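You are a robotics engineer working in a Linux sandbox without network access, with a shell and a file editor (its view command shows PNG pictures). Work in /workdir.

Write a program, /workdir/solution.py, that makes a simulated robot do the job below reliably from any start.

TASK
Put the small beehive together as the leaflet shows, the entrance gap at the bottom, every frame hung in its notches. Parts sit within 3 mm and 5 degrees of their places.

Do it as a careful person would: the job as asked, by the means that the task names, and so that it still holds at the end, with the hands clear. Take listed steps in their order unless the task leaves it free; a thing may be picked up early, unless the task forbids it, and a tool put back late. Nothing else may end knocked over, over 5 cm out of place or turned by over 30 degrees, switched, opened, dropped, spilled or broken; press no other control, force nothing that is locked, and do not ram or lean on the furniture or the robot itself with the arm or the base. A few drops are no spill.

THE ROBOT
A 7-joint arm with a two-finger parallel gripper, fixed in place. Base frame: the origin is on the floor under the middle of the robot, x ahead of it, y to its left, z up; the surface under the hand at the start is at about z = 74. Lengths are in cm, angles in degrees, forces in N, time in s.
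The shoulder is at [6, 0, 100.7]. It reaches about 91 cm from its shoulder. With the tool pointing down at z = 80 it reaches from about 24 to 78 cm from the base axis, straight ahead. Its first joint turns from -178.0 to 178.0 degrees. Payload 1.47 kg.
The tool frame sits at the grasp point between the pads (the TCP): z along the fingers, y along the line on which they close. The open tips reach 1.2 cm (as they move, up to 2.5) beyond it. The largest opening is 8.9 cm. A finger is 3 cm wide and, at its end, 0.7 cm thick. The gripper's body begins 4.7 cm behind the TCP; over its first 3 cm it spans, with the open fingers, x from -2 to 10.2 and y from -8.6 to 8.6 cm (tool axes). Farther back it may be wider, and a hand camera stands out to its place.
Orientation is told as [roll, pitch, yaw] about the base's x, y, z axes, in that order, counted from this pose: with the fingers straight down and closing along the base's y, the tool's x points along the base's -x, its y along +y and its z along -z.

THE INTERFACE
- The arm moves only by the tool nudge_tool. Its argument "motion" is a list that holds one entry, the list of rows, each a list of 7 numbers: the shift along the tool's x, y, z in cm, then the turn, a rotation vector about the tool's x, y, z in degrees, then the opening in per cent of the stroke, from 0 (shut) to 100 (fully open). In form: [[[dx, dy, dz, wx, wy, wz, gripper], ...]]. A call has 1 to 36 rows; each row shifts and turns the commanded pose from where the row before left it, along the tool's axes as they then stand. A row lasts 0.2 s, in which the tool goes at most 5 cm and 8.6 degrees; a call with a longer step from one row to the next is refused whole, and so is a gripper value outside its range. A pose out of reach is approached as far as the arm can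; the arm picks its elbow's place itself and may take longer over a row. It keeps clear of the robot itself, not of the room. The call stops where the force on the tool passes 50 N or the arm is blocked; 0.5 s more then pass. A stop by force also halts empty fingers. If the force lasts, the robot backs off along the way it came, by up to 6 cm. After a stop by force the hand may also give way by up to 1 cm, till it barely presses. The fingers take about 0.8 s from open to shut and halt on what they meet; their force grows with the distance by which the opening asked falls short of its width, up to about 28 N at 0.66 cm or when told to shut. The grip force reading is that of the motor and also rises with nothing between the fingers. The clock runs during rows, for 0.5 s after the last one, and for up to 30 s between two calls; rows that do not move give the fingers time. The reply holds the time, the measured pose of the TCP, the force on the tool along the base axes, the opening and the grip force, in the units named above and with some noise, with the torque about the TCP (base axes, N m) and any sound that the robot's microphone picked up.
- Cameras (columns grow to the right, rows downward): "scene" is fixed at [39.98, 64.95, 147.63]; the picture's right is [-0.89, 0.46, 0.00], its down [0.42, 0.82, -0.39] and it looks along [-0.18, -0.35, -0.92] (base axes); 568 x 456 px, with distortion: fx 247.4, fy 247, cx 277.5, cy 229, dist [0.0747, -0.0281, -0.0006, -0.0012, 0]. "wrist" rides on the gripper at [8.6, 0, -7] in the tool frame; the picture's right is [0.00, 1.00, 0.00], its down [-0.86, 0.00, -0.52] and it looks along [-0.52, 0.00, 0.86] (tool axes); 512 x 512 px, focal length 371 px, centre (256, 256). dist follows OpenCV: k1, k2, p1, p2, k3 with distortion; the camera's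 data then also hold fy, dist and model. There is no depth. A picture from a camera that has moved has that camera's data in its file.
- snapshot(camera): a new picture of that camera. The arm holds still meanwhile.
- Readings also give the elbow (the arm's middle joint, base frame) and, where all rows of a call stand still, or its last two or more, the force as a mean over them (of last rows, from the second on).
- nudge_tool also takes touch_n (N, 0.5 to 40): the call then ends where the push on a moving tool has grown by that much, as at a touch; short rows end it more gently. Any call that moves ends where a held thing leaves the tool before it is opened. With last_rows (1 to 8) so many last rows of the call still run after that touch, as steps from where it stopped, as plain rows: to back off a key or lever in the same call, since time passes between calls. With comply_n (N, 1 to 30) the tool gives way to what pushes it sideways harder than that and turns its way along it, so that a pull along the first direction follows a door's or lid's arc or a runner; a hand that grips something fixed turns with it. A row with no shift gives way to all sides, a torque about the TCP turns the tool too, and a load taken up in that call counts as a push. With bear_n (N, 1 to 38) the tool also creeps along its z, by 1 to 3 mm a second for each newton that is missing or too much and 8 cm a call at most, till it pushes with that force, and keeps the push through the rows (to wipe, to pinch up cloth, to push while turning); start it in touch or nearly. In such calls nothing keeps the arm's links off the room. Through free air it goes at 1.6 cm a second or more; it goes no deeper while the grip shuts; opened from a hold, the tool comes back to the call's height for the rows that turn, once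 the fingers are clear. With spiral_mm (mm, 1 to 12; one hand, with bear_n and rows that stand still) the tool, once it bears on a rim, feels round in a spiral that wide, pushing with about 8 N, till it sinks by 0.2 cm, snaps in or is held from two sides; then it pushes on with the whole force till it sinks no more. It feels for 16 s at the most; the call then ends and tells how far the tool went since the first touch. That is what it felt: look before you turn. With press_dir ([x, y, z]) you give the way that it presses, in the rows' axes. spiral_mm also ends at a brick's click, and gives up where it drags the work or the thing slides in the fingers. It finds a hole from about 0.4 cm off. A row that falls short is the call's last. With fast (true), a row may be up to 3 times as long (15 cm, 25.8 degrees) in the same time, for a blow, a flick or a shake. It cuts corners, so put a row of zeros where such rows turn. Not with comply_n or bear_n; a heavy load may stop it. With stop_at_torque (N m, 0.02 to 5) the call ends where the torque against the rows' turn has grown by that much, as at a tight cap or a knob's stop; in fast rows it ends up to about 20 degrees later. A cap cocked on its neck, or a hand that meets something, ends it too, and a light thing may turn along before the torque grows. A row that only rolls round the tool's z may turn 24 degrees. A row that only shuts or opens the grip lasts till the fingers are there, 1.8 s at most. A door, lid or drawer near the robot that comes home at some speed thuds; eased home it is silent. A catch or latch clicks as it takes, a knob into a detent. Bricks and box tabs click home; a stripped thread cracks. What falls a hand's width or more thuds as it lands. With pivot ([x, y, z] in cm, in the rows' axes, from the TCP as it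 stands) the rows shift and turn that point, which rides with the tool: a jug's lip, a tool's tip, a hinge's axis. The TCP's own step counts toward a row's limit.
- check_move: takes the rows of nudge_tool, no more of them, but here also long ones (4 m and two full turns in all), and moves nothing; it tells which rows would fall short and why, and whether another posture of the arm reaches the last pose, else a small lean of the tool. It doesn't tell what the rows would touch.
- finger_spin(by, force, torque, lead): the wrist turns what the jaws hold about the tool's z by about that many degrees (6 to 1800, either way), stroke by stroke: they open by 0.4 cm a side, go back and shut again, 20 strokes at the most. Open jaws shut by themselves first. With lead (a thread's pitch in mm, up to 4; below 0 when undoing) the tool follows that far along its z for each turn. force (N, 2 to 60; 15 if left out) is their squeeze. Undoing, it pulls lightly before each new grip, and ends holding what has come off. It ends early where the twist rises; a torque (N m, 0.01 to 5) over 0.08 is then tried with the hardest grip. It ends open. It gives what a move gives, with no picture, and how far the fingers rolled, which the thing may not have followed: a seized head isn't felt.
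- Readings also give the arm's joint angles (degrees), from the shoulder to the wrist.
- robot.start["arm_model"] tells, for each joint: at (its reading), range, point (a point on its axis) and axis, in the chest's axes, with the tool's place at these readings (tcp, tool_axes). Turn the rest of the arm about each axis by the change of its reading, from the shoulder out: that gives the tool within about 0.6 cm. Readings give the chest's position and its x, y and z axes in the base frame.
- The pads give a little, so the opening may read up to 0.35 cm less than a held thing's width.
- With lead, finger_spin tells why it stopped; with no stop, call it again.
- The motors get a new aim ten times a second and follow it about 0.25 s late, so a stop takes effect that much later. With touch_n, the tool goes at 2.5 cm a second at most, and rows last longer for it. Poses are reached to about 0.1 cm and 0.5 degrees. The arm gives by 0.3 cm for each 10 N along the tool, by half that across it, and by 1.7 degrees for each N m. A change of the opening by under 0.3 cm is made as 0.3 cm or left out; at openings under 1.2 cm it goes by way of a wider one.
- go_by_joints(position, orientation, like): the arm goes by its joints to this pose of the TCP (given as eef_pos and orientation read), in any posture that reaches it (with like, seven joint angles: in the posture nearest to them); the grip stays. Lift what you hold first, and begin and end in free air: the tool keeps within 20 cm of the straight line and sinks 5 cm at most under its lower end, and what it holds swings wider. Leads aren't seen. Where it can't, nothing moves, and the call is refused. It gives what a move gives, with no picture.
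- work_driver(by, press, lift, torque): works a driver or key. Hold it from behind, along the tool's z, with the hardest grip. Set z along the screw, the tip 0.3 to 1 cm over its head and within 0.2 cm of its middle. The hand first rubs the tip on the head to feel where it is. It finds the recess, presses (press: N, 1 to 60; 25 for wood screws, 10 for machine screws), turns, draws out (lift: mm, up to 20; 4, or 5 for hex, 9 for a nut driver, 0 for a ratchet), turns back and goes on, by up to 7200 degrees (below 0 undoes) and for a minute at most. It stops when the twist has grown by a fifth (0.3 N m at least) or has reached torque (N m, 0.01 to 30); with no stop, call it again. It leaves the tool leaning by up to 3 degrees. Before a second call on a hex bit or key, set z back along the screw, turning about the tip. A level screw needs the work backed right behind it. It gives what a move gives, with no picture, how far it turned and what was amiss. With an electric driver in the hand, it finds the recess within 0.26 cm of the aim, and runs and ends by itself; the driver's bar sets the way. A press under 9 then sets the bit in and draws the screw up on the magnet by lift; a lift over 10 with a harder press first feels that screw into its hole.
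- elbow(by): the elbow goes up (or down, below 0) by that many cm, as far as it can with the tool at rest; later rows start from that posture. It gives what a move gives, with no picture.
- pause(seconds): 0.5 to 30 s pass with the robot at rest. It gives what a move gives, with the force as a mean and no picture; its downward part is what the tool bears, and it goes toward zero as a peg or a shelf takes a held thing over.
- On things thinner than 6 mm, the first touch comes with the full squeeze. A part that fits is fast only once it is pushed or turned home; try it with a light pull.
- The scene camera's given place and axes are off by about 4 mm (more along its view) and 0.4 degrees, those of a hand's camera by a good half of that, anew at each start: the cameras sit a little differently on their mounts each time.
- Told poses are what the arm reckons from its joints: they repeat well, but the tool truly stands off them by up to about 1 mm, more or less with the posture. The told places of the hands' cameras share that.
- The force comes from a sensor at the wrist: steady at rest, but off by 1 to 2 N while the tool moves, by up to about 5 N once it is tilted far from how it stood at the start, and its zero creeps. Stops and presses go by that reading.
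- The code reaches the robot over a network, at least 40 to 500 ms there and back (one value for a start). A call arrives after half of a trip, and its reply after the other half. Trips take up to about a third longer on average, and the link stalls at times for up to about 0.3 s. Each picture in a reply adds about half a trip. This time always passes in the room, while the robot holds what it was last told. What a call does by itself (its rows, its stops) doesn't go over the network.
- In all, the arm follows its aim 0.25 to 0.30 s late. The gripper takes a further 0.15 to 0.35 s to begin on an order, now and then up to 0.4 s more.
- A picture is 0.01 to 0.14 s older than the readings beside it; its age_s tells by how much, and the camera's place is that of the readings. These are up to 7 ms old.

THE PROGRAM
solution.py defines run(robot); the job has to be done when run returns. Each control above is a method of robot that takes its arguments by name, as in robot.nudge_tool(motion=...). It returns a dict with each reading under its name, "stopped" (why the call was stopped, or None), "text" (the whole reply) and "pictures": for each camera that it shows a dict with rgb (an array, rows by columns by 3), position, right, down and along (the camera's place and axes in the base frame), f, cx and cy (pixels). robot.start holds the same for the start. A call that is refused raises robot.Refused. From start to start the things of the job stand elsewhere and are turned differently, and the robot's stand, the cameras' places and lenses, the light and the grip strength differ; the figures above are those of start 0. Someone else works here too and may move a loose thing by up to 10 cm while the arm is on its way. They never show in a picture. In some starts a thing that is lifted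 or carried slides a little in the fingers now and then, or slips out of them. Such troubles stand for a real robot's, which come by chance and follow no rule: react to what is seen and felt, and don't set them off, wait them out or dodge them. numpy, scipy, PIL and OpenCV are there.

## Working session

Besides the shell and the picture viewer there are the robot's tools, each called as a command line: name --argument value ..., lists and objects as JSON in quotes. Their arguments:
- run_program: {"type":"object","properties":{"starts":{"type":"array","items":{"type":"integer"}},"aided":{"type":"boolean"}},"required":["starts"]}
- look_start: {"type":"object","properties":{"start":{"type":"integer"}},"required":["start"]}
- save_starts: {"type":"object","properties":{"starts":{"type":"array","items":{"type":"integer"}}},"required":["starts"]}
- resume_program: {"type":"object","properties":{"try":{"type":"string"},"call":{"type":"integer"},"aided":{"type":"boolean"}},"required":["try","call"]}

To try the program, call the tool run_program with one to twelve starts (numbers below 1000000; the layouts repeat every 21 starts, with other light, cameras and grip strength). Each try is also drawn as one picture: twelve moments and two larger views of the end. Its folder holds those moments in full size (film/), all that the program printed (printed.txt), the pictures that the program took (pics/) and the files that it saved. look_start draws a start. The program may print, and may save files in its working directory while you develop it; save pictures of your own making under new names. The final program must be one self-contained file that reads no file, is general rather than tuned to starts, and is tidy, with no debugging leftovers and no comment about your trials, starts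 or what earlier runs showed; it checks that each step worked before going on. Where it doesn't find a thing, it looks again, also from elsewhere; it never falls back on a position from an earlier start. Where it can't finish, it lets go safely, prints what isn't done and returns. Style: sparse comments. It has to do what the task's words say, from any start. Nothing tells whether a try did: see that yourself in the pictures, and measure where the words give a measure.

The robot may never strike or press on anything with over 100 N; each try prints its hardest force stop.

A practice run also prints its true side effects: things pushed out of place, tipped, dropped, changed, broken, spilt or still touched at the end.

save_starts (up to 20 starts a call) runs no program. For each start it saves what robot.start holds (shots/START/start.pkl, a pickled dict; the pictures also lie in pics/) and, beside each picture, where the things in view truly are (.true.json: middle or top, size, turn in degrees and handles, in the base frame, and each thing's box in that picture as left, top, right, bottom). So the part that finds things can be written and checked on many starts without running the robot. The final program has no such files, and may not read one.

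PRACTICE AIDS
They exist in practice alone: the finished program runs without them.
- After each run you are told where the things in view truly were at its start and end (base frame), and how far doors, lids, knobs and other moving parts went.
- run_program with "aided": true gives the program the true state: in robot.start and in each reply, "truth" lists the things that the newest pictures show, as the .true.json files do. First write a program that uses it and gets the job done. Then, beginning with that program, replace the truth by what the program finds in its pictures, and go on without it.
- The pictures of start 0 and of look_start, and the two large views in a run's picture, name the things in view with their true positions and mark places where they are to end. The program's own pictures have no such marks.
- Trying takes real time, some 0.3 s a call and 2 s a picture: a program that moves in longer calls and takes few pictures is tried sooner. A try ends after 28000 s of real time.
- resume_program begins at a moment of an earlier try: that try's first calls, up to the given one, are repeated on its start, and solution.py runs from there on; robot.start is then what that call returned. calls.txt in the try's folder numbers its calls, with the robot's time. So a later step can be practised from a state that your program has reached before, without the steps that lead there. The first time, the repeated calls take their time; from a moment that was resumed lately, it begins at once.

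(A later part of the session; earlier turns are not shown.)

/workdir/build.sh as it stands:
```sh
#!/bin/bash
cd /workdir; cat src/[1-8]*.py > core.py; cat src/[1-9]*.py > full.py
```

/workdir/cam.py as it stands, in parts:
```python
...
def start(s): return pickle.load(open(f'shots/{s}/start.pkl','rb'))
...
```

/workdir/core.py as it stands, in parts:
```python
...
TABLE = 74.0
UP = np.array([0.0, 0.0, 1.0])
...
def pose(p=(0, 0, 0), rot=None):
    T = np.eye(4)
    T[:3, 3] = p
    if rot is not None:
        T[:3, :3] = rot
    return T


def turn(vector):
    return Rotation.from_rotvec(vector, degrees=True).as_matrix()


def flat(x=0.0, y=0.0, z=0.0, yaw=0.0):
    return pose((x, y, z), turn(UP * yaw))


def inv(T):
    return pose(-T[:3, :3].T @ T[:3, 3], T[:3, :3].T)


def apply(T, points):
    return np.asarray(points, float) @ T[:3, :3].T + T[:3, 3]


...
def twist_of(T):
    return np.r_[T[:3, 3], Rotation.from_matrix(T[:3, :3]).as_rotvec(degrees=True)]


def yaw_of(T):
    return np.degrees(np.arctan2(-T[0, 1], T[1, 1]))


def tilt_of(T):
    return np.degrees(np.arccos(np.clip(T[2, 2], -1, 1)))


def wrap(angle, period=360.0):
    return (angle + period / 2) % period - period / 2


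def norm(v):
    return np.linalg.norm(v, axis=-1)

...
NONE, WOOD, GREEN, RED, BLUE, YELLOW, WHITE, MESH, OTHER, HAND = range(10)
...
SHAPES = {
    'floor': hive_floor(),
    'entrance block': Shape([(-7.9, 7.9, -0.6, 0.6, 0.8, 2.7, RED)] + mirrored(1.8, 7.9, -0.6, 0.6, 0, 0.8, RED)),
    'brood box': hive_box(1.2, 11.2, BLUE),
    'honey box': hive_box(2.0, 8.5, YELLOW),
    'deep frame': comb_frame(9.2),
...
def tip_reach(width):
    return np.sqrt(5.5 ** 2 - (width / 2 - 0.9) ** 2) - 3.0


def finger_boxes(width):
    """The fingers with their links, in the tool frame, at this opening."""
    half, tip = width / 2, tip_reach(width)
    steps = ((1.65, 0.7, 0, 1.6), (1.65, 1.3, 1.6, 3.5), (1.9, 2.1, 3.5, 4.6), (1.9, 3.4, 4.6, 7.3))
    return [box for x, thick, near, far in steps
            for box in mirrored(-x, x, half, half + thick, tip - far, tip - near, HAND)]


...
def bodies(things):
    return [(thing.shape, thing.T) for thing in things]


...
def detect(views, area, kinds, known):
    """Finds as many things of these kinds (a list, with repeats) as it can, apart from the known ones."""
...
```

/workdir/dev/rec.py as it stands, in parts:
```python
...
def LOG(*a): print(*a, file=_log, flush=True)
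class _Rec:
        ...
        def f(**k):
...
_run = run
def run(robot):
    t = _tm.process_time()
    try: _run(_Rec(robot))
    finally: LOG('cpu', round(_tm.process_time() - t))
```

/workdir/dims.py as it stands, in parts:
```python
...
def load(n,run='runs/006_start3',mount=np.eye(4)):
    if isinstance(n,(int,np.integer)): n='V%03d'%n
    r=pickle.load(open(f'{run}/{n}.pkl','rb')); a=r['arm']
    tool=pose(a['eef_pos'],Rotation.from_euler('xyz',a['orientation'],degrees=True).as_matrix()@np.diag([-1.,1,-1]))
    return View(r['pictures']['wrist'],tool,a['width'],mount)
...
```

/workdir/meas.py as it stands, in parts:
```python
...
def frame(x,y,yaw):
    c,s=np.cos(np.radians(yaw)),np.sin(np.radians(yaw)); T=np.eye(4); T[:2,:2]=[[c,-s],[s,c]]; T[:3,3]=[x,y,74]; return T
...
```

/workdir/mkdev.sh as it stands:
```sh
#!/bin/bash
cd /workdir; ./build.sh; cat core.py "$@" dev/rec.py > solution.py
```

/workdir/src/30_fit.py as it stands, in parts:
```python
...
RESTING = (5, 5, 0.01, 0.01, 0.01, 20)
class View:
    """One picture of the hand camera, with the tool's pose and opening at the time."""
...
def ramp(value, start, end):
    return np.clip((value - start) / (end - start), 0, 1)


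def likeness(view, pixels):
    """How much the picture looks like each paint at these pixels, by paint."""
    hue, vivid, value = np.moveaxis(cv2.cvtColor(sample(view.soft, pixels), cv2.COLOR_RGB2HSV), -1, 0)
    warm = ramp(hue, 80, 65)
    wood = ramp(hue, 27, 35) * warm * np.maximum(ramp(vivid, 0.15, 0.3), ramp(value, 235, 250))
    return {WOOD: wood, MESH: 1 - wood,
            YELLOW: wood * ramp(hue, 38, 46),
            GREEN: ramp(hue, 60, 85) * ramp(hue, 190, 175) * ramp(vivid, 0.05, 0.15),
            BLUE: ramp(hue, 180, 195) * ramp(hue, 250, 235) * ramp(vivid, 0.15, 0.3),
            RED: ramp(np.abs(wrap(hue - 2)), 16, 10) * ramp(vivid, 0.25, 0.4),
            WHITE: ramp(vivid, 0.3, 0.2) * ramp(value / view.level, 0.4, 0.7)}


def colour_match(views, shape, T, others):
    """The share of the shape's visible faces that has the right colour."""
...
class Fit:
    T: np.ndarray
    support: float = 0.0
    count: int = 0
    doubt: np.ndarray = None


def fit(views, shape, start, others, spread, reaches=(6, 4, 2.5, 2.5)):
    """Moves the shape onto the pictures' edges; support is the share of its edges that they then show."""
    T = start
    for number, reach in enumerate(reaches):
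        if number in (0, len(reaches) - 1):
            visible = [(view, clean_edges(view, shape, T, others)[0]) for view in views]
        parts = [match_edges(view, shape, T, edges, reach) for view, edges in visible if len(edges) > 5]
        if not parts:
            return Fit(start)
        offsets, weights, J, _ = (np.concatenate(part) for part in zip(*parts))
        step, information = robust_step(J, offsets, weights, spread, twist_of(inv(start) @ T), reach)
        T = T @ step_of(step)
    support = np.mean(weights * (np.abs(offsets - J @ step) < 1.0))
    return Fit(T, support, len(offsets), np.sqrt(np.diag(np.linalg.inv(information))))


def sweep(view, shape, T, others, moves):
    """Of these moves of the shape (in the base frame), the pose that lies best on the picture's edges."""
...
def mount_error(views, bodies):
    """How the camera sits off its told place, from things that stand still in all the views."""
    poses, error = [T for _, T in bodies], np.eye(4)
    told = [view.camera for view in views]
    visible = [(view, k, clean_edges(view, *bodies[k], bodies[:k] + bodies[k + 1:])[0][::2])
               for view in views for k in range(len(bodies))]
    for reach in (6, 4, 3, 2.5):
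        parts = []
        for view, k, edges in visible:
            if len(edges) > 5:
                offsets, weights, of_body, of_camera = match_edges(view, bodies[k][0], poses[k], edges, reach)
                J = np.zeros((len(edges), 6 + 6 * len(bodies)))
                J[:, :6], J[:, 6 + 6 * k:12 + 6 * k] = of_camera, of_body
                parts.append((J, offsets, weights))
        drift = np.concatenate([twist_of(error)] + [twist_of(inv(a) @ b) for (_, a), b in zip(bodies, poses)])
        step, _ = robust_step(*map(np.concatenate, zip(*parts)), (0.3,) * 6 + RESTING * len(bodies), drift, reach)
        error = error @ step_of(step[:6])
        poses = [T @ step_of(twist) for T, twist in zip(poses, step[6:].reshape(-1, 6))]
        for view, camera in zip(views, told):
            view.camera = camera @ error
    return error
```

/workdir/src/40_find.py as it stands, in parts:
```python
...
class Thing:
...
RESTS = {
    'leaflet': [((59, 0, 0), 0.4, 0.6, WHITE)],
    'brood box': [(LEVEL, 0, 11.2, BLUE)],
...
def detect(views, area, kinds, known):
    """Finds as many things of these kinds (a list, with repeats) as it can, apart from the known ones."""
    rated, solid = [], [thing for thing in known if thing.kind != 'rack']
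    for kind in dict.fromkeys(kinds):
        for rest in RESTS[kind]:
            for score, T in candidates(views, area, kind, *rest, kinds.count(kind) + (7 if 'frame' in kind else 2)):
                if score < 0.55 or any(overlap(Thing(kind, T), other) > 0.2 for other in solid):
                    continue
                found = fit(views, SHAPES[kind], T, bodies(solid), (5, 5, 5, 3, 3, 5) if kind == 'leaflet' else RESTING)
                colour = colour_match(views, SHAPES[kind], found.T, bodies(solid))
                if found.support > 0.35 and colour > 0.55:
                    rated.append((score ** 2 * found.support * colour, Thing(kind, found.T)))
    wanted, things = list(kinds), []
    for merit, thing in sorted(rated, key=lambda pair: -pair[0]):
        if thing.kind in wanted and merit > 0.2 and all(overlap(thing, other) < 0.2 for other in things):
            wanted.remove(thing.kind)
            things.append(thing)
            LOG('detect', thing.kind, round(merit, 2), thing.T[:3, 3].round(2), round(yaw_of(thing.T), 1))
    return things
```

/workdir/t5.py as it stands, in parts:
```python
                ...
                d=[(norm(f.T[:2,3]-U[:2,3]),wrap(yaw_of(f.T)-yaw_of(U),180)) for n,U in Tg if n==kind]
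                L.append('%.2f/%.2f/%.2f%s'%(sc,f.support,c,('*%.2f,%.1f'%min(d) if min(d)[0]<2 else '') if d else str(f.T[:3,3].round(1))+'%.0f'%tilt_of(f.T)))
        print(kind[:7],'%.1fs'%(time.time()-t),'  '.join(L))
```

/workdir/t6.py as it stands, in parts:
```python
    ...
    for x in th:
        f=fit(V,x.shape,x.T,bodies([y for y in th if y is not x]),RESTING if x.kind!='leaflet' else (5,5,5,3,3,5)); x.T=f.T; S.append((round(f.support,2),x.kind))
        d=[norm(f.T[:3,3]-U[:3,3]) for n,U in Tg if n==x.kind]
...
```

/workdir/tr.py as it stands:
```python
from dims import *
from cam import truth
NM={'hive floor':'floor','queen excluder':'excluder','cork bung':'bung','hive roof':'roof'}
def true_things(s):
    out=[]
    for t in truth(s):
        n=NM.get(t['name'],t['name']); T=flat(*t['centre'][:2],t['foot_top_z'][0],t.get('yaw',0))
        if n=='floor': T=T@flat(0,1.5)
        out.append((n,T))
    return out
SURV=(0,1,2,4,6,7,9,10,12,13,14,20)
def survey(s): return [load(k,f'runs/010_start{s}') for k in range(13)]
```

```bash
cd /workdir; python - <<'EOF'
s=open('src/30_fit.py').read()
s=s.replace("wood * ramp(hue, 38, 46)","wood * ramp(hue, 34, 42)")
open('src/30_fit.py','w').write(s)
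s=open('src/40_find.py').read()
s=s.replace("(5, 5, 5, 3, 3, 5) if kind == 'leaflet' else RESTING","RESTING").replace("colour > 0.55","colour > 0.45").replace("((59, 0, 0), 0.4, 0.6, WHITE)","((60, 0, 0), 0.5, 0.6, WHITE)")
open('src/40_find.py','w').write(s)
EOF
sed -i "s/RESTING if x.kind!='leaflet' else (5,5,5,3,3,5)/RESTING/" t6.py
cat > src/50_arm.py <<'EOF'
# ---------------------------------------------------------------- the arm

DOWN = np.diag([-1.0, 1.0, -1.0])
SHOULDER = np.array([6.0, 0.0, 100.7])
UPPER_ARM, FOREARM, WRIST_OFFSET, HAND_LENGTH = 29.77, 35.12, 7.6, 24.7
STROKE = 8.89


def azimuth(p):
    return np.degrees(np.arctan2(p[1] - SHOULDER[1], p[0] - SHOULDER[0]))


def radius(p):
    return norm(p[:2] - SHOULDER[:2])


def from_polar(q):
    """The tool's pose for (azimuth, radius, z, spin, tilt, tilt); spin is its yaw counted from the azimuth."""
    p = np.r_[SHOULDER[:2], q[2]] + turn(UP * q[0])[:, 0] * q[1]
    return pose(p, turn(UP * (q[0] + q[3])) @ turn([q[4], q[5], 0]) @ DOWN)


def to_polar(T):
    p, rot = T[:3, 3], T[:3, :3] @ DOWN
    axis = np.cross(UP, rot[:, 2])
    tilt = axis / max(norm(axis), 1e-9) * tilt_of(rot)
    level = turn(-tilt) @ rot
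    return np.r_[azimuth(p), radius(p), p[2], (yaw_of(level) - azimuth(p)) % 360, (tilt @ level)[:2]]


def pointing(target, distance, spin, outward=0.0):
    """The tool pointing at the target from that far, its fingers leaning away from the shoulder."""
    rot = turn(UP * azimuth(target)) @ turn([0, -outward, 0]) @ turn(UP * spin) @ DOWN
    return pose(target - distance * rot[:, 2], rot)


def lifted(T, by):
    return pose(UP * by) @ T


def wrist_centre(T):
    axis = T[:3, 2]
    flange = T[:3, 3] - HAND_LENGTH * axis - SHOULDER
    across = flange - axis * (flange @ axis)
    return flange - WRIST_OFFSET * across / norm(across)


def spare_reach(T):
    distance = norm(wrist_centre(T))
    return min(UPPER_ARM + FOREARM - 0.6 - distance, distance - 20, radius(T[:3, 3]) - 18)


def spare_spin(T):
    sideways = np.degrees(np.arcsin(T[:3, 2] @ turn(UP * azimuth(T[:3, 3]))[:, 1]))
    return 160 - abs(to_polar(T)[3] - 180) - 1.5 * abs(sideways)


def corner_angle(a, b, opposite):
    return np.degrees(np.arccos(np.clip((a * a + b * b - opposite ** 2) / (2 * a * b), -1, 1)))


def plain_posture(T):
    """Roughly the joint angles for this pose with the elbow straight up."""
    w, q = wrist_centre(T), to_polar(T)
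    second = np.degrees(np.arctan2(norm(w[:2]), w[2])) - corner_angle(UPPER_ARM, norm(w), FOREARM) - 10.2
    fourth = 202.9 - corner_angle(UPPER_ARM, FOREARM, norm(w))
    outward = np.degrees(np.arcsin(T[:3, 2] @ turn(UP * q[0])[:, 0]))
    return [float(a) for a in (azimuth(w + SHOULDER), second, 0, fourth, 0, 180 - second - fourth - outward, 180 - q[3])]


def split(start, end, step, angle):
    """Poses on the straight way from start to end, at most so far apart."""
    shift, vector = end[:3, 3] - start[:3, 3], twist_of(inv(start) @ end)[3:]
    count = int(max(norm(shift) / step, norm(vector) / angle)) + 1
    return [pose(start[:3, 3] + shift * t, start[:3, :3] @ turn(vector * t)) for t in np.arange(1, count + 1) / count]


def arc(start, end):
    """Poses on the way round the shoulder between two polar poses, a row apart."""
    change = np.abs(end - start)
    length = norm([np.radians(change[0]) * max(start[1], end[1]), change[1], change[2]])
    angle = norm([abs(end[0] + end[3] - start[0] - start[3]), change[4], change[5]])
    count = int(max(length / 4.5, angle / 7.5)) + 1
    return [from_polar(q) for q in np.linspace(start, end, count + 1)[1:]]


class Arm:
    """Keeps the commanded pose (aim) beside the measured one (tool)."""

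    def __init__(self, robot):
        self.robot = robot
        self.read(robot.start)
        self.aim, self.opening, self.mount = self.tool, STROKE, np.eye(4)

    def read(self, reply):
        self.tool = pose(reply['eef_pos'], Rotation.from_euler('xyz', reply['orientation'], True).as_matrix() @ DOWN)
        self.width, self.joints, self.stopped = reply['width'], reply['joint angles'], reply['stopped']
        self.force, self.torque = np.array(reply['ft_force']), np.array(reply['torque'])

    def follow(self, poses, **options):
        """Goes through the poses, one a row; False if it stopped on the way."""
        for first in range(0, len(poses), 36):
            path = [self.aim] + poses[first:first + 36]
            rows = [[*map(float, twist_of(inv(a) @ b)), 100 * self.opening / STROKE] for a, b in zip(path, path[1:])]
            self.read(self.robot.nudge_tool(motion=[rows], **options))
            self.aim = path[-1]
            if self.stopped:
                way = [T for a, b in zip(path, path[1:]) for T in split(a, b, 0.05, 0.5)]
                self.aim = min(way, key=lambda T: norm(T[:3, 3] - self.tool[:3, 3]))
            miss = twist_of(inv(self.aim) @ self.tool)
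            if norm(miss[:3]) > 0.5 or norm(miss[3:]) > 2:
                self.aim = self.tool
            if self.stopped or norm(miss[:3]) > 1.5:
                return False
        return True

    def move(self, T, step=3.0, angle=6.0, **options):
        return self.follow(split(self.aim, T, step, angle), **options)

    def rise(self, by, **options):
        return self.move(lifted(self.aim, by), **options)

    def straighten(self):
        """Brings a drifted elbow back up, with the tool at its place."""
        if abs(self.joints[2]) > 25:
            angles = Rotation.from_matrix(self.aim[:3, :3] @ DOWN).as_euler('xyz', True)
            try:
                self.read(self.robot.go_by_joints(position=self.aim[:3, 3].tolist(), orientation=angles.tolist(),
                                                  like=plain_posture(self.aim)))
            except self.robot.Refused:
                pass

    def fingers(self, opening):
        self.opening = opening
        self.follow([self.aim])

    def rest(self):
        self.read(self.robot.pause(seconds=0.5))

    def view(self):
        self.rest()
        return View(self.robot.snapshot(camera='wrist')['pictures']['wrist'], self.tool, self.width, self.mount)


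EOF
cat > src/60_plan.py <<'EOF'
# ---------------------------------------------------------------- room for the hand, and grips

def skin(boxes, spacing):
    """Points all over the faces of these boxes."""
    points = []
    for box in boxes:
        axes = [np.linspace(a, b, int((b - a) / spacing) + 2) for a, b in zip(box[0:6:2], box[1:6:2])]
        grid = np.stack(np.meshgrid(*axes, indexing='ij'), -1)
        inner = np.zeros(grid.shape[:3], bool)
        inner[1:-1, 1:-1, 1:-1] = True
        points.append(grid[~inner])
    return np.vstack(points)


@functools.cache
def hand_points(opening):
    """Points on the finger ends, and on the rest of the hand."""
    wide = opening / 2 + 4.2
    body = [(-2, 2, -wide, wide, -7.7, -4.7), (-3.8, 3.8, -6, 6, -20, -7.7), (2, 10.4, -1.8, 1.8, -12, -5.5),
            (-7, -3.8, -2, 2, -16, -9), (-5, 5, -5, 5, -32, -20)]
    return skin(finger_boxes(opening)[:4], 0.5), skin(body + finger_boxes(opening)[4:], 1.5)


def distance(points, things, most=5.0):
    """The least distance from the points to the things, below 0 where they sink in."""
    least = most
    for thing in things:
        shape, p = thing.shape, apply(inv(thing.T), points)
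        p = p[((p > shape.low - least) & (p < shape.high + least)).all(1), None]
        if len(p):
            gap = np.maximum(shape.lo - p, p - shape.hi)
            least = min(least, (norm(np.maximum(gap, 0)) + np.minimum(gap.max(2), 0)).min())
    return min(least, points[:, 2].min() - TABLE)


def forearm_points(T):
    w = wrist_centre(T)
    ahead = turn(UP * azimuth(w + SHOULDER))
    elbow = UPPER_ARM * ahead @ turn([0, plain_posture(T)[1] + 10.2, 0]) @ UP
    return SHOULDER + np.linspace(w, elbow, 12)


def body_room(T, opening, things):
    return min(distance(apply(T, hand_points(opening)[1]), things), distance(forearm_points(T), things, 12) - 7)


@dataclass
class Bar:
    """A part of a thing to pinch: the middle of its top, its direction, and how the fingers take it."""
    top: tuple
    yaw: float
    thickness: float
    depth: float
    opening: float
    shifts: tuple
    leans: tuple
    cost: float = 0.0


def walls(top, long_side, thickness, depth, leans):
    return ([Bar((0, y, top), 0, thickness, depth, 3.4, (0, 2.5, 5), leans) for y in (-long_side, long_side)]
            + [Bar((x, 0, top), 90, 1.2, depth, 3.4, (0, 2, 4), leans, 1.0) for x in (-8.6, 8.6)])


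BARS = {
    'entrance block': [Bar((0, 0, 2.7), 0, 1.2, 1.8, 3.0, (0, 2, 4), (0, 15, 30))],
    'brood box': walls(11.2, 6.8, 1.4, 3.4, (0, 15)),
    'honey box': walls(8.5, 6.8, 1.4, 3.4, (0, 15)),
    'deep frame': [Bar((0, 0, 9.2), 90, 1.6, 1.1, 2.4, (0, 1.5, 3), (0, 10, 20))],
    'shallow frame': [Bar((0, 0, 5.7), 90, 1.6, 1.1, 2.4, (0, 1.5, 3), (0, 10, 20))],
    'excluder': walls(1.1, 6.9, 1.2, 0.65, (0,)),
    'crown board': walls(1.1, 6.9, 1.2, 0.6, (0,)),
    'bung': [Bar((0, 0, 2.0), yaw, 3.1, 1.3, 4.6, (0,), (0, 15)) for yaw in range(0, 180, 30)],
    'roof': [Bar((0, 0, 6.0), 0, 1.6, 1.5, 3.6, (0, 1.5, 3), (0, 15, 30, 45))],
}


@dataclass
class Grip:
    bar: Bar
    tool: np.ndarray
    cost: float


def signed(values):
    return sorted({sign * value for value in values for sign in (-1, 1)})


def grips(kind, skews=((0, 0),)):
    """The tool's poses in the thing's frame, best first; a skew rolls and turns the jaws off the bar."""
    result = []
    for bar in BARS[kind]:
        for flip, shift, lean, skew in itertools.product((0, 180), signed(bar.shifts), signed(bar.leans), skews):
            tips = flat(*bar.top, bar.yaw + flip) @ pose((shift, 0, 0), turn(UP * skew[1]) @ turn([skew[0], lean, 0]) @ DOWN)
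            dip = 1.6 * abs(tips[2, 0]) + (bar.opening / 2 + 0.7) * abs(tips[2, 1])
            tool = lifted(tips, min(dip, bar.depth - 0.5) - bar.depth) @ pose((0, 0, -tip_reach(bar.thickness)))
            result.append(Grip(bar, tool, bar.cost + abs(shift) + abs(lean) / 6 + abs(skew[0]) / 3 + abs(skew[1]) / 6))
    return sorted(result, key=lambda grip: grip.cost)


def awkwardness(T, grip, lift, things):
    """What it costs to have the tool at T and straight above it; infinite where that can't be done."""
    reach, spin = min(spare_reach(T), spare_reach(lifted(T, lift))), spare_spin(T)
    if reach < 0 or spin < 0:
        return np.inf
    tips = distance(apply(T, hand_points(grip.bar.opening)[0]), things)
    body = body_room(T, grip.bar.opening, things)
    if tips < 0.05 or body < 0.4:
        return np.inf
    return 2 * ramp(reach, 2.5, 0) + 2 * ramp(spin, 25, 0) + ramp(spin, 160, 0) + 3 * ramp(tips, 0.4, 0) + 6 * ramp(body, 2.5, 0.4)


def choose_grip(thing, goals, lifts, things, options):
    """The best of the grips with one of the goals, or None."""
    others, best = [other for other in things if other is not thing], (np.inf, None)
    for grip in options:
        if grip.cost > best[0]:
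            break
        at_start = grip.cost + awkwardness(thing.T @ grip.tool, grip, lifts[0], others)
        for goal in goals:
            if at_start < best[0]:
                cost = at_start + awkwardness(goal @ grip.tool, grip, lifts[1], others)
                best = min(best, (cost, (grip, goal)), key=lambda pair: pair[0])
    return best


EOF
./build.sh; export OMP_NUM_THREADS=1 OPENBLAS_NUM_THREADS=1; python t6.py runs/011_start3 runs/010_start{6,7,13}; cat > t9.py <<'EOF'
from tr import *
import time
SL=(-6,-3,0,3,6)
ST=[('entrance block',(0,-6.38,1.2),5),('brood box',(0,0,2.8),4)]+[('deep frame',(x,0,4.57),10.5) for x in SL]+[('excluder',(0,0,14),3),('honey box',(0,0,13.1),4)]+[('shallow frame',(x,0,15.67),7) for x in SL]+[('crown board',(0,0,21.6),3),('bung',(0,0,21.6),3),('roof',(0,0,20.7),4)]
for s in range(21):
    th=[Thing(k,T) for k,T in pickle.load(open(f'lay/{s}.pkl','rb'))]
    th+=[Thing('rack',flat(*t.T[:2,3],74,yaw_of(t.T))) for t in th if 'frame' in t.kind and t.T[2,3]>74.3]
    H=[t for t in th if t.kind=='floor'][0].T; out=[]; t0=time.time()
    for kind,off,lift in ST:
        G=H@pose(off); goals=[G@flat(yaw=a) for a in (range(0,360,30) if kind=='bung' else (0,180))]
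        t=[t for t in th if t.kind==kind and not t.placed][0]
        c,r=choose_grip(t,goals,(4,lift),th,grips(kind))
        out.append('%.0f'%c if r else '%s!r%.0f'%(kind[:4],radius(t.T[:3,3])))
        t.T=G; t.placed=True
    print(s,'r%.0f'%radius(H[:3,3]),'%.0fs'%(time.time()-t0),' '.join(out))
EOF
python t9.py
```

```text
3 7 19 11 8s [-0.    0.09  0.07  0.01  0.18 -0.08] merit 0.77 0.91 sup min 0.75 leaflet err max 0.17 leaflet z 74.59 tilt 60.0
6 7 19 10 8s [ 0.01  0.2  -0.09 -0.05 -0.44  0.02] merit 0.46 0.68 sup min 0.71 deep frame err max 0.14 leaflet z 74.82 tilt 60.0
7 7 19 10 8s [-0.01  0.12  0.33  0.26 -0.27 -0.  ] merit 0.48 1.05 sup min 0.65 leaflet err max 0.24 leaflet z 75.32 tilt 60.0
13 7 19 10 8s [ 0.12  0.12 -0.02 -0.1   0.01 -0.26] merit 0.55 1.05 sup min 0.72 leaflet err max 0.09 leaflet z 74.69 tilt 60.0
0 r58 1s 1 1 5 1 2 1 3 1 1 7 2 2 1 4 1 2 13
1 r61 1s 1 1 4 2 2 2 3 1 1 4 1 2 2 4 1 2 8
2 r49 1s 2 0 4 2 2 2 4 0 0 4 2 2 2 4 0 0 6
3 r44 1s 1 1 4 1 1 2 3 1 1 4 2 1 2 3 1 0 7
4 r58 1s 1 1 4 1 1 1 3 1 1 4 2 2 3 4 1 3 roof!r83
5 r55 1s 1 1 4 1 1 1 3 1 1 4 2 2 1 4 1 0 12
6 r55 1s 1 1 3 1 1 1 3 1 1 3 1 1 1 8 1 2 16
7 r56 1s 1 1 4 1 1 1 3 1 1 4 2 1 1 5 1 bung!r68 roof!r86
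8 r55 1s 1 0 4 2 2 1 4 1 1 4 2 2 2 4 0 0 9
9 r53 1s 1 1 4 2 1 1 3 0 1 4 2 1 2 13 1 0 10
10 r44 2s 3 1 4 2 7 2 4 0 0 4 2 2 2 4 0 0 roof!r85
11 r48 1s 1 1 4 1 2 2 3 1 1 4 2 2 2 4 1 0 roof!r86
12 r56 1s 1 3 4 2 1 1 3 1 1 4 2 2 1 3 1 0 6
13 r56 2s 1 1 4 1 1 1 3 1 1 4 5 2 8 4 1 0 roof!r88
14 r39 1s 6 1 4 1 1 1 3 1 1 4 6 3 2 4 1 0 8
15 r42 2s 4 0 4 2 2 1 4 1 0 4 2 2 5 10 0 0 6
16 r52 1s 3 1 5 3 2 3 5 0 0 4 2 2 2 4 0 0 roof!r82
17 r59 1s 1 1 4 2 1 1 3 1 2 5 2 2 2 4 1 bung!r80 12
18 r60 1s 4 1 4 2 2 2 3 1 1 4 2 1 2 3 1 0 roof!r85
19 r54 1s 1 1 4 2 1 1 3 1 1 4 7 2 1 3 1 0 11
20 r58 1s 0 1 4 2 2 1 3 1 1 4 2 2 2 4 5 0 roof!r87
```

```bash
cd /workdir; cat > t10.py <<'EOF'
from tr import *
for s in range(21):
    th=[Thing(k,T) for k,T in pickle.load(open(f'lay/{s}.pkl','rb'))]
    t=[t for t in th if t.kind=='roof'][0]; p=t.T[:3,3]
    BARS['roof'][0].opening=6.5; BARS['roof'][0].leans=(0,15,30,40,50); BARS['roof'][0].shifts=(0,1.5,3,3.8)
    out=[]
    for sk in (0,15,30,45,60):
        best=max((min(spare_reach(t.T@g.tool),spare_reach(lifted(t.T@g.tool,3))),g.cost) for g in grips('roof',[(0,sk),(0,-sk)]))
        out.append('%5.1f'%best[0])
    L=[t for t in th if t.kind=='leaflet']
    print(s,'r %.1f ang %4.0f'%(radius(p),wrap(yaw_of(t.T)-azimuth(p),180)),*out,'leaflet gap %.1f'%distance(apply(t.T,skin([(-9.9,9.9,-8.2,8.2,10,11)],1))-[0,0,9],L,30), )
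EOF
python t10.py
```

```text
0 r 85.1 ang  -40   2.6   5.4   6.7   7.0   6.3 leaflet gap 1.0
1 r 84.4 ang   13   8.2   8.5   7.9   6.1   2.9 leaflet gap 1.0
2 r 79.8 ang  -36   9.0  11.3  12.3  12.3  11.2 leaflet gap 1.0
3 r 79.9 ang  -38   8.3  10.9  12.0  12.2  11.3 leaflet gap 1.0
4 r 83.3 ang  -59  -2.0   2.4   5.5   7.3   7.8 leaflet gap 1.0
5 r 84.9 ang  -40   2.7   5.5   6.9   7.1   6.5 leaflet gap 1.0
6 r 87.0 ang   37   1.5   4.0   5.1   5.2   4.3 leaflet gap 1.0
7 r 86.0 ang   60  -5.2  -0.8   2.5   4.4   5.0 leaflet gap 1.0
8 r 81.8 ang  -44   4.8   7.9   9.6  10.1   9.7 leaflet gap 1.0
9 r 84.1 ang   37   4.4   6.8   7.9   8.0   7.0 leaflet gap 1.0
10 r 85.3 ang  -35   3.6   5.9   6.9   6.8   5.8 leaflet gap 1.0
11 r 85.7 ang   66  -7.1  -2.3   1.5   3.9   4.9 leaflet gap 1.0
12 r 78.8 ang   11  13.7  14.0  13.4  11.4   8.0 leaflet gap 1.0
13 r 87.6 ang  -44  -1.2   2.0   3.7   4.3   3.9 leaflet gap 1.0
14 r 80.6 ang  -37   7.8  10.3  11.4  11.5  10.6 leaflet gap 1.0
15 r 77.8 ang  -39   9.9  12.7  14.0  14.2  13.5 leaflet gap 1.0
16 r 81.7 ang   62  -1.9   2.8   6.3   8.3   9.1 leaflet gap 1.0
17 r 82.0 ang  -50   2.7   6.3   8.6   9.5   9.5 leaflet gap 1.0
18 r 85.0 ang  -64  -5.6  -1.0   2.6   4.9   5.8 leaflet gap 1.0
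19 r 81.8 ang  -46   4.0   7.4   9.3  10.0   9.7 leaflet gap 1.0
20 r 86.8 ang   56  -4.3  -0.2   2.7   4.2   4.5 leaflet gap 1.0
```

```bash
cd /workdir; python - <<'EOF'
s=open('src/60_plan.py').read()
a=s.index('@dataclass\nclass Bar')
s=s[:a]+'''@dataclass
class Bar:
    """A part of a thing to pinch: the middle of its top, its direction, and how the fingers may take it."""
    top: tuple
    yaw: float
    thickness: float
    depth: float
    gap: float
    shifts: tuple = (0,)
    leans: tuple = (0,)
    skews: tuple = (0,)
    cost: float = 0.0


def walls(top, long_side, thickness, depth, leans):
    return ([Bar((0, y, top), 0, thickness, depth, 1.8, (0, 2.5, 5), leans) for y in (-long_side, long_side)]
            + [Bar((x, 0, top), 90, 1.2, depth, 1.8, (0, 2, 4), leans, cost=1.0) for x in (-8.6, 8.6)])


BARS = {
    'entrance block': [Bar((0, 0, 2.7), 0, 1.2, 1.8, 1.6, (0, 2, 4), (0, 15, 30))],
    'brood box': walls(11.2, 6.8, 1.4, 3.4, (0, 15)),
    'honey box': walls(8.5, 6.8, 1.4, 3.4, (0, 15)),
    'deep frame': [Bar((0, 0, 9.2), 90, 1.6, 1.1, 0.7, (0, 1.5, 3), (0, 10, 20))],
    'shallow frame': [Bar((0, 0, 5.7), 90, 1.6, 1.1, 0.7, (0, 1.5, 3), (0, 10, 20))],
    'excluder': walls(1.1, 6.9, 1.2, 0.65, (0,)),
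    'crown board': walls(1.1, 6.9, 1.2, 0.6, (0,)),
    'bung': [Bar((0, 0, 2.0), yaw, 3.1, 1.3, 1.4, leans=(0, 15, 30, 40)) for yaw in range(0, 180, 30)],
    'roof': [Bar((0, 0, 6.0), 0, 1.6, 1.55, 1.8, (0, 1.5, 3), (0, 15, 30, 45), (0, 15, 30, 45, 60))],
}


@dataclass
class Grip:
    """The tool in the thing's frame as it comes (entry), and once the jaws have turned the thing in line (held)."""
    bar: Bar
    entry: np.ndarray
    held: np.ndarray
    opening: float
    cost: float


def signed(values):
    return sorted({sign * value for value in values for sign in (-1, 1)})


@functools.cache
def grips(kind):
    result = []
    for bar in BARS[kind]:
        for flip, shift, lean, skew in itertools.product((0, 180), *map(signed, (bar.shifts, bar.leans, bar.skews))):
            middle = flat(*bar.top, bar.yaw + flip) @ pose((shift, 0, 0))
            dip = min(1.3 * abs(np.sin(np.radians(lean))), bar.depth - 0.5)
            tool = pose((0, 0, dip - bar.depth), turn([0, lean, 0]) @ DOWN) @ pose((0, 0, -tip_reach(bar.thickness)))
            across = (bar.thickness + 3.6 * abs(np.sin(np.radians(skew)))) / np.cos(np.radians(skew))
            cost = bar.cost + 1.5 * abs(shift) + abs(lean) / 8 + abs(skew) / 10
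            result.append(Grip(bar, middle @ flat(yaw=skew) @ tool, middle @ tool, min(across + bar.gap, STROKE), cost))
    return sorted(result, key=lambda grip: grip.cost)


@functools.cache
def thing_points(kind):
    shape = SHAPES[kind]
    return skin([np.column_stack([shape.low, shape.high]).ravel()], 1.5)


def awkwardness(T, opening, lift, things):
    """What it costs to have the tool at T and straight above it; infinite where that can't be done."""
    reach, spin = min(spare_reach(T), spare_reach(lifted(T, lift))), spare_spin(T)
    if reach < 0 or spin < 0:
        return np.inf
    tips, body = distance(apply(T, hand_points(opening)[0]), things), body_room(T, opening, things)
    if tips < 0.03 or body < 0.4:
        return np.inf
    return (2 * ramp(reach, 2.5, 0) + 2 * ramp(spin, 25, 0) + ramp(spin, 160, 0)
            + ramp(tips, 0.4, 0) + 8 * ramp(body, 2.5, 0.4))


def choose_grip(thing, goals, lift, things):
    """The cost of the best grip with the best of the goals, and the two."""
    others, best = [other for other in things if other is not thing], (np.inf, None, None)
    for grip in grips(thing.kind):
        if grip.cost > best[0]:
            break
        at_start = grip.cost + awkwardness(thing.T @ grip.entry, grip.opening, lift, others)
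        if at_start < best[0] and not np.allclose(grip.entry, grip.held):
            turned = apply(lifted(thing.T @ grip.entry @ inv(grip.held), 0.5), thing_points(thing.kind))
            at_start += 30 * ramp(distance(turned, others), 0.4, -1)
        for goal in goals:
            if at_start < best[0]:
                cost = at_start + awkwardness(goal @ grip.held, grip.bar.thickness + grip.bar.gap, lift, others)
                best = min(best, (cost, grip, goal), key=lambda option: option[0])
    return best


def within_reach(q, z):
    """The polar pose q at height z, drawn in as far as the arm needs."""
    q = np.r_[q[:2], z, q[3:]]
    while spare_reach(from_polar(q)) < 0.3 and q[1] > 40:
        q[1] -= 0.5
    return q


def route(start, end, room):
    """The lowest way up, round and down between two polar poses that leaves room, else the roomiest."""
    ends = [(from_polar(q)[:3, 3], room(from_polar(q))) for q in (start, end)]
    best = (-np.inf, None)
    for z in np.arange(max(start[2], end[2]), 128, 3.0).tolist() or [max(start[2], end[2])]:
        stops = [start, within_reach(start, z), within_reach(end, z), end]
        legs = [arc(a, b) for a, b in zip(stops, stops[1:])]
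        way = [T for leg in legs for T in leg]
        checked = [T for a, b in zip(way, way[1:]) for T in split(a, b, 2.5, 8)]
        slack = min(room(T) - min(4, *(gap - 0.3 + 0.3 * norm(T[:3, 3] - p) for p, gap in ends)) for T in checked)
        best = max(best, (slack, legs), key=lambda option: option[0])
        if slack >= 0:
            break
    return best[1]


'''
open('src/60_plan.py','w').write(s)

s=open('src/30_fit.py').read()
s=s.replace('''    support = np.mean(weights * (np.abs(offsets - J @ step) < 1.0))
    return Fit(T, support, len(offsets), np.sqrt(np.diag(np.linalg.inv(information))))''','''    shown = weights * (np.abs(offsets - J @ step) < 1.0)
    ways = np.concatenate([np.abs(shape.tangents[edges]).argmax(1) for _, edges in visible if len(edges) > 5])
    weakest = min(shown[ways == way].sum() / ((ways == way).sum() + 1) for way in (0, 1))
    return Fit(T, shown.mean(), weakest, len(offsets), np.sqrt(np.diag(np.linalg.inv(information))))''')
s=s.replace("    support: float = 0.0\n","    support: float = 0.0\n    weakest: float = 0.0\n")
open('src/30_fit.py','w').write(s)
EOF
cat > src/70_job.py <<'EOF'
# ---------------------------------------------------------------- the job

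@dataclass
class Step:
    """Where a part goes in its support's frame, how far it sinks into its fit, and how far into the hive."""
    kind: str
    support: str
    seat: tuple
    fit: float
    lift: float


SLOTS = (-6, -3, 0, 3, 6)
STEPS = [
    Step('entrance block', 'floor', (0, -6.38, 1.2), 2.8, 4.0),
    Step('brood box', 'floor', (0, 0, 2.8), 1.2, 4.0),
    *(Step('deep frame', 'brood box', (x, 0, 1.77), 0.95, 10.5) for x in SLOTS),
    Step('excluder', 'brood box', (0, 0, 11.2), 0.0, 3.0),
    Step('honey box', 'excluder', (0, 0, -0.9), 2.0, 4.0),
    *(Step('shallow frame', 'honey box', (x, 0, 2.57), 0.95, 7.0) for x in SLOTS),
    Step('crown board', 'honey box', (0, 0, 8.5), 0.0, 3.0),
    Step('bung', 'crown board', (0, 0, 0), 0.4, 3.0),
    Step('roof', 'crown board', (0, 0, -0.9), 2.9, 4.0),
]
LARGE = ['leaflet', 'floor', 'brood box', 'honey box', 'roof', 'crown board', 'excluder']
SMALL = [step.kind for step in STEPS if step.kind not in LARGE]
WORKSPACE = ((-5, -80), (100, 85))
FREE = (1, 1, 0.3, 2, 2, 5)
SEATED = (1, 1, 0.05, 0.1, 0.1, 5)


class Trouble(Exception):
    pass


def moves_about(centre, *ranges):
    """All moves that combine these shifts and turns along the axes of the pose centre."""
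    twists = np.array(list(itertools.product(*ranges)), float)
    moves = np.tile(np.eye(4), (len(twists), 1, 1))
    moves[:, :3, :3], moves[:, :3, 3] = turn(twists[:, 3:]), twists[:, :3]
    return centre @ moves @ inv(centre)


def span(most, step):
    return np.arange(-round(most / step), round(most / step) + 1) * step


def turns_of(kind):
    return range(0, 360, 30) if kind == 'bung' else (0, 180)


class Builder:
    def __init__(self, robot):
        self.arm, self.things = Arm(robot), []
        self.held, self.grip, self.bar = None, None, None

    def others(self, *things):
        return [other for other in self.things if other not in things]

    def the(self, kind):
        return next(thing for thing in self.things if thing.kind == kind)

    # moving

    def room(self, T):
        others, opening = self.others(self.held), round(max(self.arm.width, self.arm.opening), 1)
        points = hand_points(opening)[0][::3]
        if self.held:
            points = np.vstack([points, apply(inv(self.grip), thing_points(self.held.kind))])
        return min(body_room(T, opening, others), distance(apply(T, points), others))

    def travel(self, T):
        arm = self.arm
        start = to_polar(arm.aim)
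        start[3] = 180 - arm.joints[6] + wrap(start[3] - 180 + arm.joints[6])
        up, across, down = route(start, to_polar(T), self.room)
        if arm.follow(up + across) and self.room(arm.aim) > 3:
            arm.straighten()
        if arm.stopped or not arm.follow(down):
            raise Trouble(f'the way was cut short ({arm.stopped})')

    # looking

    def view(self):
        view = self.arm.view()
        if self.held:
            self.held.T = view.tool @ inv(self.grip)
        return view

    def views_of(self, point, distance, spins):
        views = []
        for spin in spins:
            poses = (pointing(point, distance + more, spin, lean) for more in (0, 5, 10) for lean in (0, 15, 30, 45))
            T = next((T for T in poses if spare_reach(T) > 0.5 and spare_spin(T) > 0 and self.room(T) > 3), None)
            if T is not None:
                self.travel(T)
                views.append(self.view())
        return views

    def sweep_table(self, shift=0):
        arm, views = self.arm, []
        arm.opening = STROKE
        arm.move(from_polar(within_reach(to_polar(arm.aim), max(arm.aim[2, 3], 114))))
        angles = np.arange(-66, 103, 14) + shift
        for number, angle in enumerate(angles if azimuth(arm.aim[:3, 3]) < 18 else angles[::-1]):
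            distance, lean = ((61, 40), (48, 30))[(number + bool(shift)) % 2]
            self.travel(from_polar([angle, distance, 120, 180, 0, lean]))
            views.append(self.view())
        return views

    def survey(self):
        views = self.sweep_table()
        self.things = detect(views, WORKSPACE, LARGE, [])
        self.calibrate(views)
        self.take_note(detect(views, WORKSPACE, self.missing(), self.things))
        if self.missing():
            self.take_note(detect(views + self.sweep_table(7), WORKSPACE, self.missing(), self.things))
        if 'floor' in self.missing():
            raise Trouble('the floor was not found')
        self.calibrate(views + self.views_of(self.the('floor').T[:3, 3], 20, (60, 180, 300)))

    def missing(self):
        kinds = LARGE + SMALL
        for thing in self.others():
            if thing.kind in kinds:
                kinds.remove(thing.kind)
        return kinds

    def take_note(self, things):
        self.things += things
        for thing in things:
            if 'frame' in thing.kind and thing.T[2, 3] > TABLE + 0.3:
                self.things.append(Thing('rack', flat(*thing.T[:2, 3], TABLE, yaw_of(thing.T))))

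    def calibrate(self, views):
        parts = [thing for thing in self.things if thing.kind not in ('leaflet', 'rack')]
        error, poses = mount_error(views, bodies(parts))
        self.arm.mount = self.arm.mount @ error
        for thing, T in zip(parts, poses):
            thing.T = T
        LOG('mount', twist_of(self.arm.mount).round(3).tolist())

    def measure(self, thing, views, spread=SEATED):
        """Updates the thing's pose from these views; False if they don't show it about there."""
        others = bodies(self.others(thing))
        found = fit(views, thing.shape, thing.T, others, spread)
        if found.support < 0.7 or found.weakest < 0.5:
            moves = moves_about(thing.T, span(1.2, 0.12), span(1.2, 0.12), [0], [0], [0], span(8, 1))
            second = fit(views, thing.shape, sweep(views[-1], thing.shape, thing.T, others, moves), others, spread)
            found = max(found, second, key=lambda f: f.support + f.weakest)
        colour = colour_match(views, thing.shape, found.T, others)
        LOG('measure', thing.kind, 'sup %.2f weak %.2f n %d col %.2f' % (found.support, found.weakest, found.count, colour), twist_of(inv(thing.T) @ found.T).round(2).tolist(), found.T[:3, 3].round(2).tolist())
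        if found.support < 0.4 or found.weakest < 0.2 or colour < 0.35:
            return False
        thing.T = found.T
        return True

    def measure_grip(self, view):
        """Updates how the held thing sits in the fingers, which let it slide and pivot between their pads."""
        thing, others = self.held, bodies(self.others(self.held))
        pads = view.tool @ pose((0, 0, tip_reach(self.bar.thickness) - self.bar.depth / 2))
        moves = moves_about(pads, span(1.0, 0.08), [0], span(0.64, 0.08), [0], span(14, 1), [0])
        starts = (thing.T, sweep(view, thing.shape, thing.T, others, moves))
        fits = [fit([view], thing.shape, T, others, (0.3, 0.3, 0.3, 2, 2, 2), (10, 6, 4, 2.5, 2.5)) for T in starts]
        found = max(fits, key=lambda f: f.support + 0.3 * f.weakest)
        LOG('grip', thing.kind, ['%.2f/%.2f' % (f.support, f.weakest) for f in fits], found.count, twist_of(inv(thing.T) @ found.T).round(2).tolist(), 'doubt', None if found.doubt is None else found.doubt.round(3).tolist())
        if found.support > 0.3:
            thing.T, self.grip = found.T, inv(found.T) @ view.tool

    def relocate(self, thing):
        """Looks for a thing that isn't where it was: first round there, then all over the table."""
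        centre = np.r_[thing.T[:2, 3], TABLE + 3]
        self.arm.opening = STROKE
        views = self.views_of(centre, 28, (120, 180, 240))
        self.things.remove(thing)
        found = detect(views, (centre[:2] - 16, centre[:2] + 16), [thing.kind], self.things)
        found = found or detect(self.sweep_table(), WORKSPACE, [thing.kind], self.things)
        if not found:
            raise Trouble(f'the {thing.kind} was not found')
        thing.T = found[0].T
        self.things.append(thing)

    # handling

    def settle(self, T, point, leeway):
        """Steers the measured tool onto T until this point of the tool's frame is within the leeway (a 2x2 gauge)."""
        arm, tried = self.arm, []
        arm.follow(split(arm.aim, T, 2, 4) + [T])
        for number in range(6):
            twist = twist_of(inv(arm.tool) @ T)[3:]
            miss = apply(T, point) - apply(arm.tool, point)
            tried.append((max(np.abs(leeway @ miss[:2]).max(), norm(twist) / 0.5), number, arm.aim))
            if tried[-1][0] < 1 or number == 5:
                break
            spun = pose(point) @ pose(rot=turn(twist * (np.abs(twist) > 0.28) * 0.7)) @ pose(-point)
            arm.follow([pose(0.8 * miss) @ arm.aim @ spun] * 2)
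        if min(tried)[0] < tried[-1][0] - 0.2:
            arm.follow([min(tried)[2]] * 2)
        LOG('settle', [round(t[0], 1) for t in tried], (apply(T, point) - apply(arm.tool, point)).round(3).tolist(), twist_of(inv(arm.tool) @ T)[3:].round(2).tolist())

    def pick(self, thing, goals, lift):
        """Takes the thing with a grip that suits one of the goals, and returns that goal."""
        arm = self.arm
        for _ in range(4):
            cost, grip, goal = choose_grip(thing, goals, lift, self.things)
            if grip is None:
                raise Trouble(f'there is no room to take the {thing.kind}')
            LOG('plan', thing.kind, round(cost, 1), twist_of(grip.entry @ pose(rot=DOWN)).round(1).tolist())
            planned, arm.opening = thing.T, grip.opening
            over = to_polar(thing.T @ grip.entry)
            self.travel(from_polar(within_reach(over, over[2] + 11)))
            if not self.measure(thing, [self.view()], FREE if thing.placed else SEATED):
                self.relocate(thing)
            elif norm(thing.T[:3, 3] - planned[:3, 3]) < 0.8:
                break
        else:
            raise Trouble(f'the {thing.kind} could not be made out')
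        T = thing.T @ grip.entry
        above = lifted(T, grip.bar.depth + 0.6)
        if not arm.move(lifted(above, 1), touch_n=8):
            raise Trouble(f'something is in the way to the {thing.kind}')
        self.settle(above, np.zeros(3), np.eye(2) / 0.09)
        arm.rise(T[2, 3] - arm.tool[2, 3], step=0.2, touch_n=4)
        if arm.tool[2, 3] > T[2, 3] + 0.3:
            raise Trouble(f'the fingers did not get round the {thing.kind}')
        if arm.stopped:
            arm.rise(0.15)
        arm.fingers(0)
        arm.rest()
        if not -0.5 < arm.width - grip.bar.thickness < 0.3:
            raise Trouble(f'the fingers missed the {thing.kind}')
        across = twist_of(inv(T) @ arm.tool)[:3] * [1, 0, 1]
        self.held, self.grip, self.bar = thing, grip.held @ pose(across), grip.bar
        if not arm.rise(lift, step=1.5):
            raise Trouble(f'the {thing.kind} did not come up ({arm.stopped})')
        return goal

    def release(self):
        arm = self.arm
        if self.held:
            self.held.T = arm.tool @ inv(self.grip)
        self.held = None
        arm.fingers(self.bar.thickness + self.bar.gap)
        arm.rest()
        arm.rise(self.bar.depth + 0.6, step=0.8)

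    def place(self, step, support, seat):
        """Puts the held thing on its seat, a pose in the support's frame."""
        arm, thing = self.arm, self.held
        over = to_polar(lifted(support.T @ seat, step.lift + 2.5) @ self.grip)
        self.travel(from_polar(within_reach(over, over[2])))
        views = [self.view()]
        self.measure_grip(views[0])
        if not self.measure(support, views):
            raise Trouble(f'the {support.kind} is not where it was')
        arm.move(lifted(support.T @ seat, step.lift) @ self.grip, step=1.5, angle=4)
        if not arm.move(lifted(support.T @ seat, step.fit + 0.7) @ self.grip, step=0.5, touch_n=4):
            raise Trouble(f'the {thing.kind} caught on its way down')
        rim = UP * (thing.shape.high[2] - 0.7 if 'frame' in thing.kind else 0)
        for nudge in ((0, 0), (0, 0), (0, 0.07), (0, -0.07), (0.1, 0), (-0.1, 0)):
            views.append(self.view())
            self.measure_grip(views[-1])
            self.measure(support, views[:1] + views[-1:])
            goal = support.T @ seat
            gauge = goal[:2, :2].T / np.array([[0.06], [0.035 if 'frame' in thing.kind else 0.06]])
            self.settle(lifted(goal @ flat(*nudge), step.fit + 0.5) @ self.grip, apply(inv(self.grip), rim), gauge)
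            arm.rise(-step.fit - 1.1, step=0.12, touch_n=3)
            arm.rest()
            miss = twist_of(inv(goal) @ arm.tool @ inv(self.grip))
            LOG('touch', miss.round(2).tolist(), arm.force.tolist(), arm.torque.tolist())
            if miss[2] < 0.25:
                return self.release()
            arm.rise(step.fit + 0.7 - miss[2], step=0.5)
        raise Trouble(f'the {thing.kind} does not go down')

    def check(self, thing, support, seat):
        over = to_polar(self.arm.aim)
        self.arm.move(from_polar(within_reach(over, over[2] + 9)))
        views = [self.view()]
        self.measure(support, views)
        if not self.measure(thing, views, FREE):
            return False
        miss = twist_of(inv(support.T @ seat) @ thing.T)
        LOG('check', thing.kind, miss.round(2).tolist())
        return norm(miss[:3]) < 0.2 and norm(miss[3:5]) < 2 and (abs(miss[5]) < 1.5 or thing.kind == 'bung')

    def do(self, step):
        support = self.the(step.support)
        thing = next(thing for thing in self.things if thing.kind == step.kind and not thing.placed)
        goals = [support.T @ flat(*step.seat, yaw) for yaw in turns_of(step.kind)]
        goal = self.pick(thing, goals, step.lift)
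        seat = inv(support.T) @ goal
        self.place(step, support, seat)
        thing.placed = True
        self.check(thing, support, seat)


EOF
python - <<'EOF'
s=open('/workdir/src/30_fit.py').read()
s=s.replace("            view.camera = camera @ error\n    return error\n","            view.camera = camera @ error\n    return error, poses\n")
open('/workdir/src/30_fit.py','w').write(s)
EOF
cat > dev/a.py <<'EOF'
def run(robot):
    b=Builder(robot); b.survey()
    for st in STEPS[:4]:
        LOG('=====',st); b.do(st)
EOF
python - <<'EOF'
s=open('/workdir/dev/rec.py').read()
s=s.replace("""    try: _run(_Rec(robot))
""","""    try: _run(_Rec(robot))
    except Exception:
        import traceback; LOG(traceback.format_exc()); print(traceback.format_exc()[-600:])
""")
open('/workdir/dev/rec.py','w').write(s)
EOF
./mkdev.sh dev/a.py; sed -i 's/c,r=choose_grip(t,goals,(4,lift),th,grips(kind))/c,r,_=choose_grip(t,goals,lift,th)/' t9.py; python t9.py; python -c "
from core import *
print(from_polar([10,60,120,180,0,40])[:3,2], to_polar(pointing(np.array([50,10,74.]),20,100,30)))"
```

```text
0 r58 1s 1 1 4 1 1 1 2 1 2 6 1 1 1 2 1 2 10
1 r61 1s 1 1 3 1 1 1 2 1 1 3 1 1 1 2 1 2 7
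2 r49 1s 2 0 3 1 2 1 3 0 0 3 2 1 2 3 0 0 5
3 r44 1s 1 1 2 1 1 1 2 1 1 2 1 1 1 2 1 0 6
4 r58 1s 1 1 2 1 1 1 2 1 1 3 1 1 2 2 1 2 11
5 r55 1s 1 1 2 1 1 1 2 1 1 3 1 1 1 2 1 0 9
6 r55 1s 1 1 2 1 1 1 2 1 1 2 1 1 1 8 1 2 12
7 r56 1s 1 1 2 1 1 1 2 1 1 2 1 1 1 4 1 bung!r68 14
8 r55 1s 1 0 3 1 1 1 2 1 1 3 1 1 1 3 0 0 7
9 r53 1s 1 1 2 1 1 1 2 0 1 3 1 1 1 13 1 0 8
10 r44 1s 3 1 3 1 9 1 2 0 0 3 1 2 2 3 0 0 10
11 r48 1s 1 1 2 1 1 1 2 1 1 2 1 1 1 2 1 0 13
12 r56 1s 1 3 2 1 1 1 2 1 1 3 1 1 1 2 1 0 5
13 r56 1s 1 1 2 1 1 1 2 1 1 3 6 1 8 2 1 0 11
14 r39 1s 6 1 2 1 1 1 2 1 1 3 6 4 1 2 1 0 6
15 r42 1s 4 0 3 1 1 1 2 1 0 3 2 2 6 11 0 0 4
16 r52 1s 4 1 4 3 2 3 4 0 0 3 2 2 2 3 0 0 9
17 r59 1s 1 1 2 1 1 1 2 1 2 4 1 1 1 2 1 4 8
18 r60 1s 4 1 3 1 1 1 2 1 1 2 1 1 1 2 1 0 13
19 r54 1s 1 1 3 1 1 1 2 1 1 2 7 1 1 2 1 0 8
20 r58 1s 0 1 3 1 1 1 2 1 1 3 1 1 2 3 5 0 12
[ 0.63302222  0.1116189  -0.76604444] [ 12.80426607  35.12205669  91.32050808 100.         -29.54423259
   5.20944533]
```

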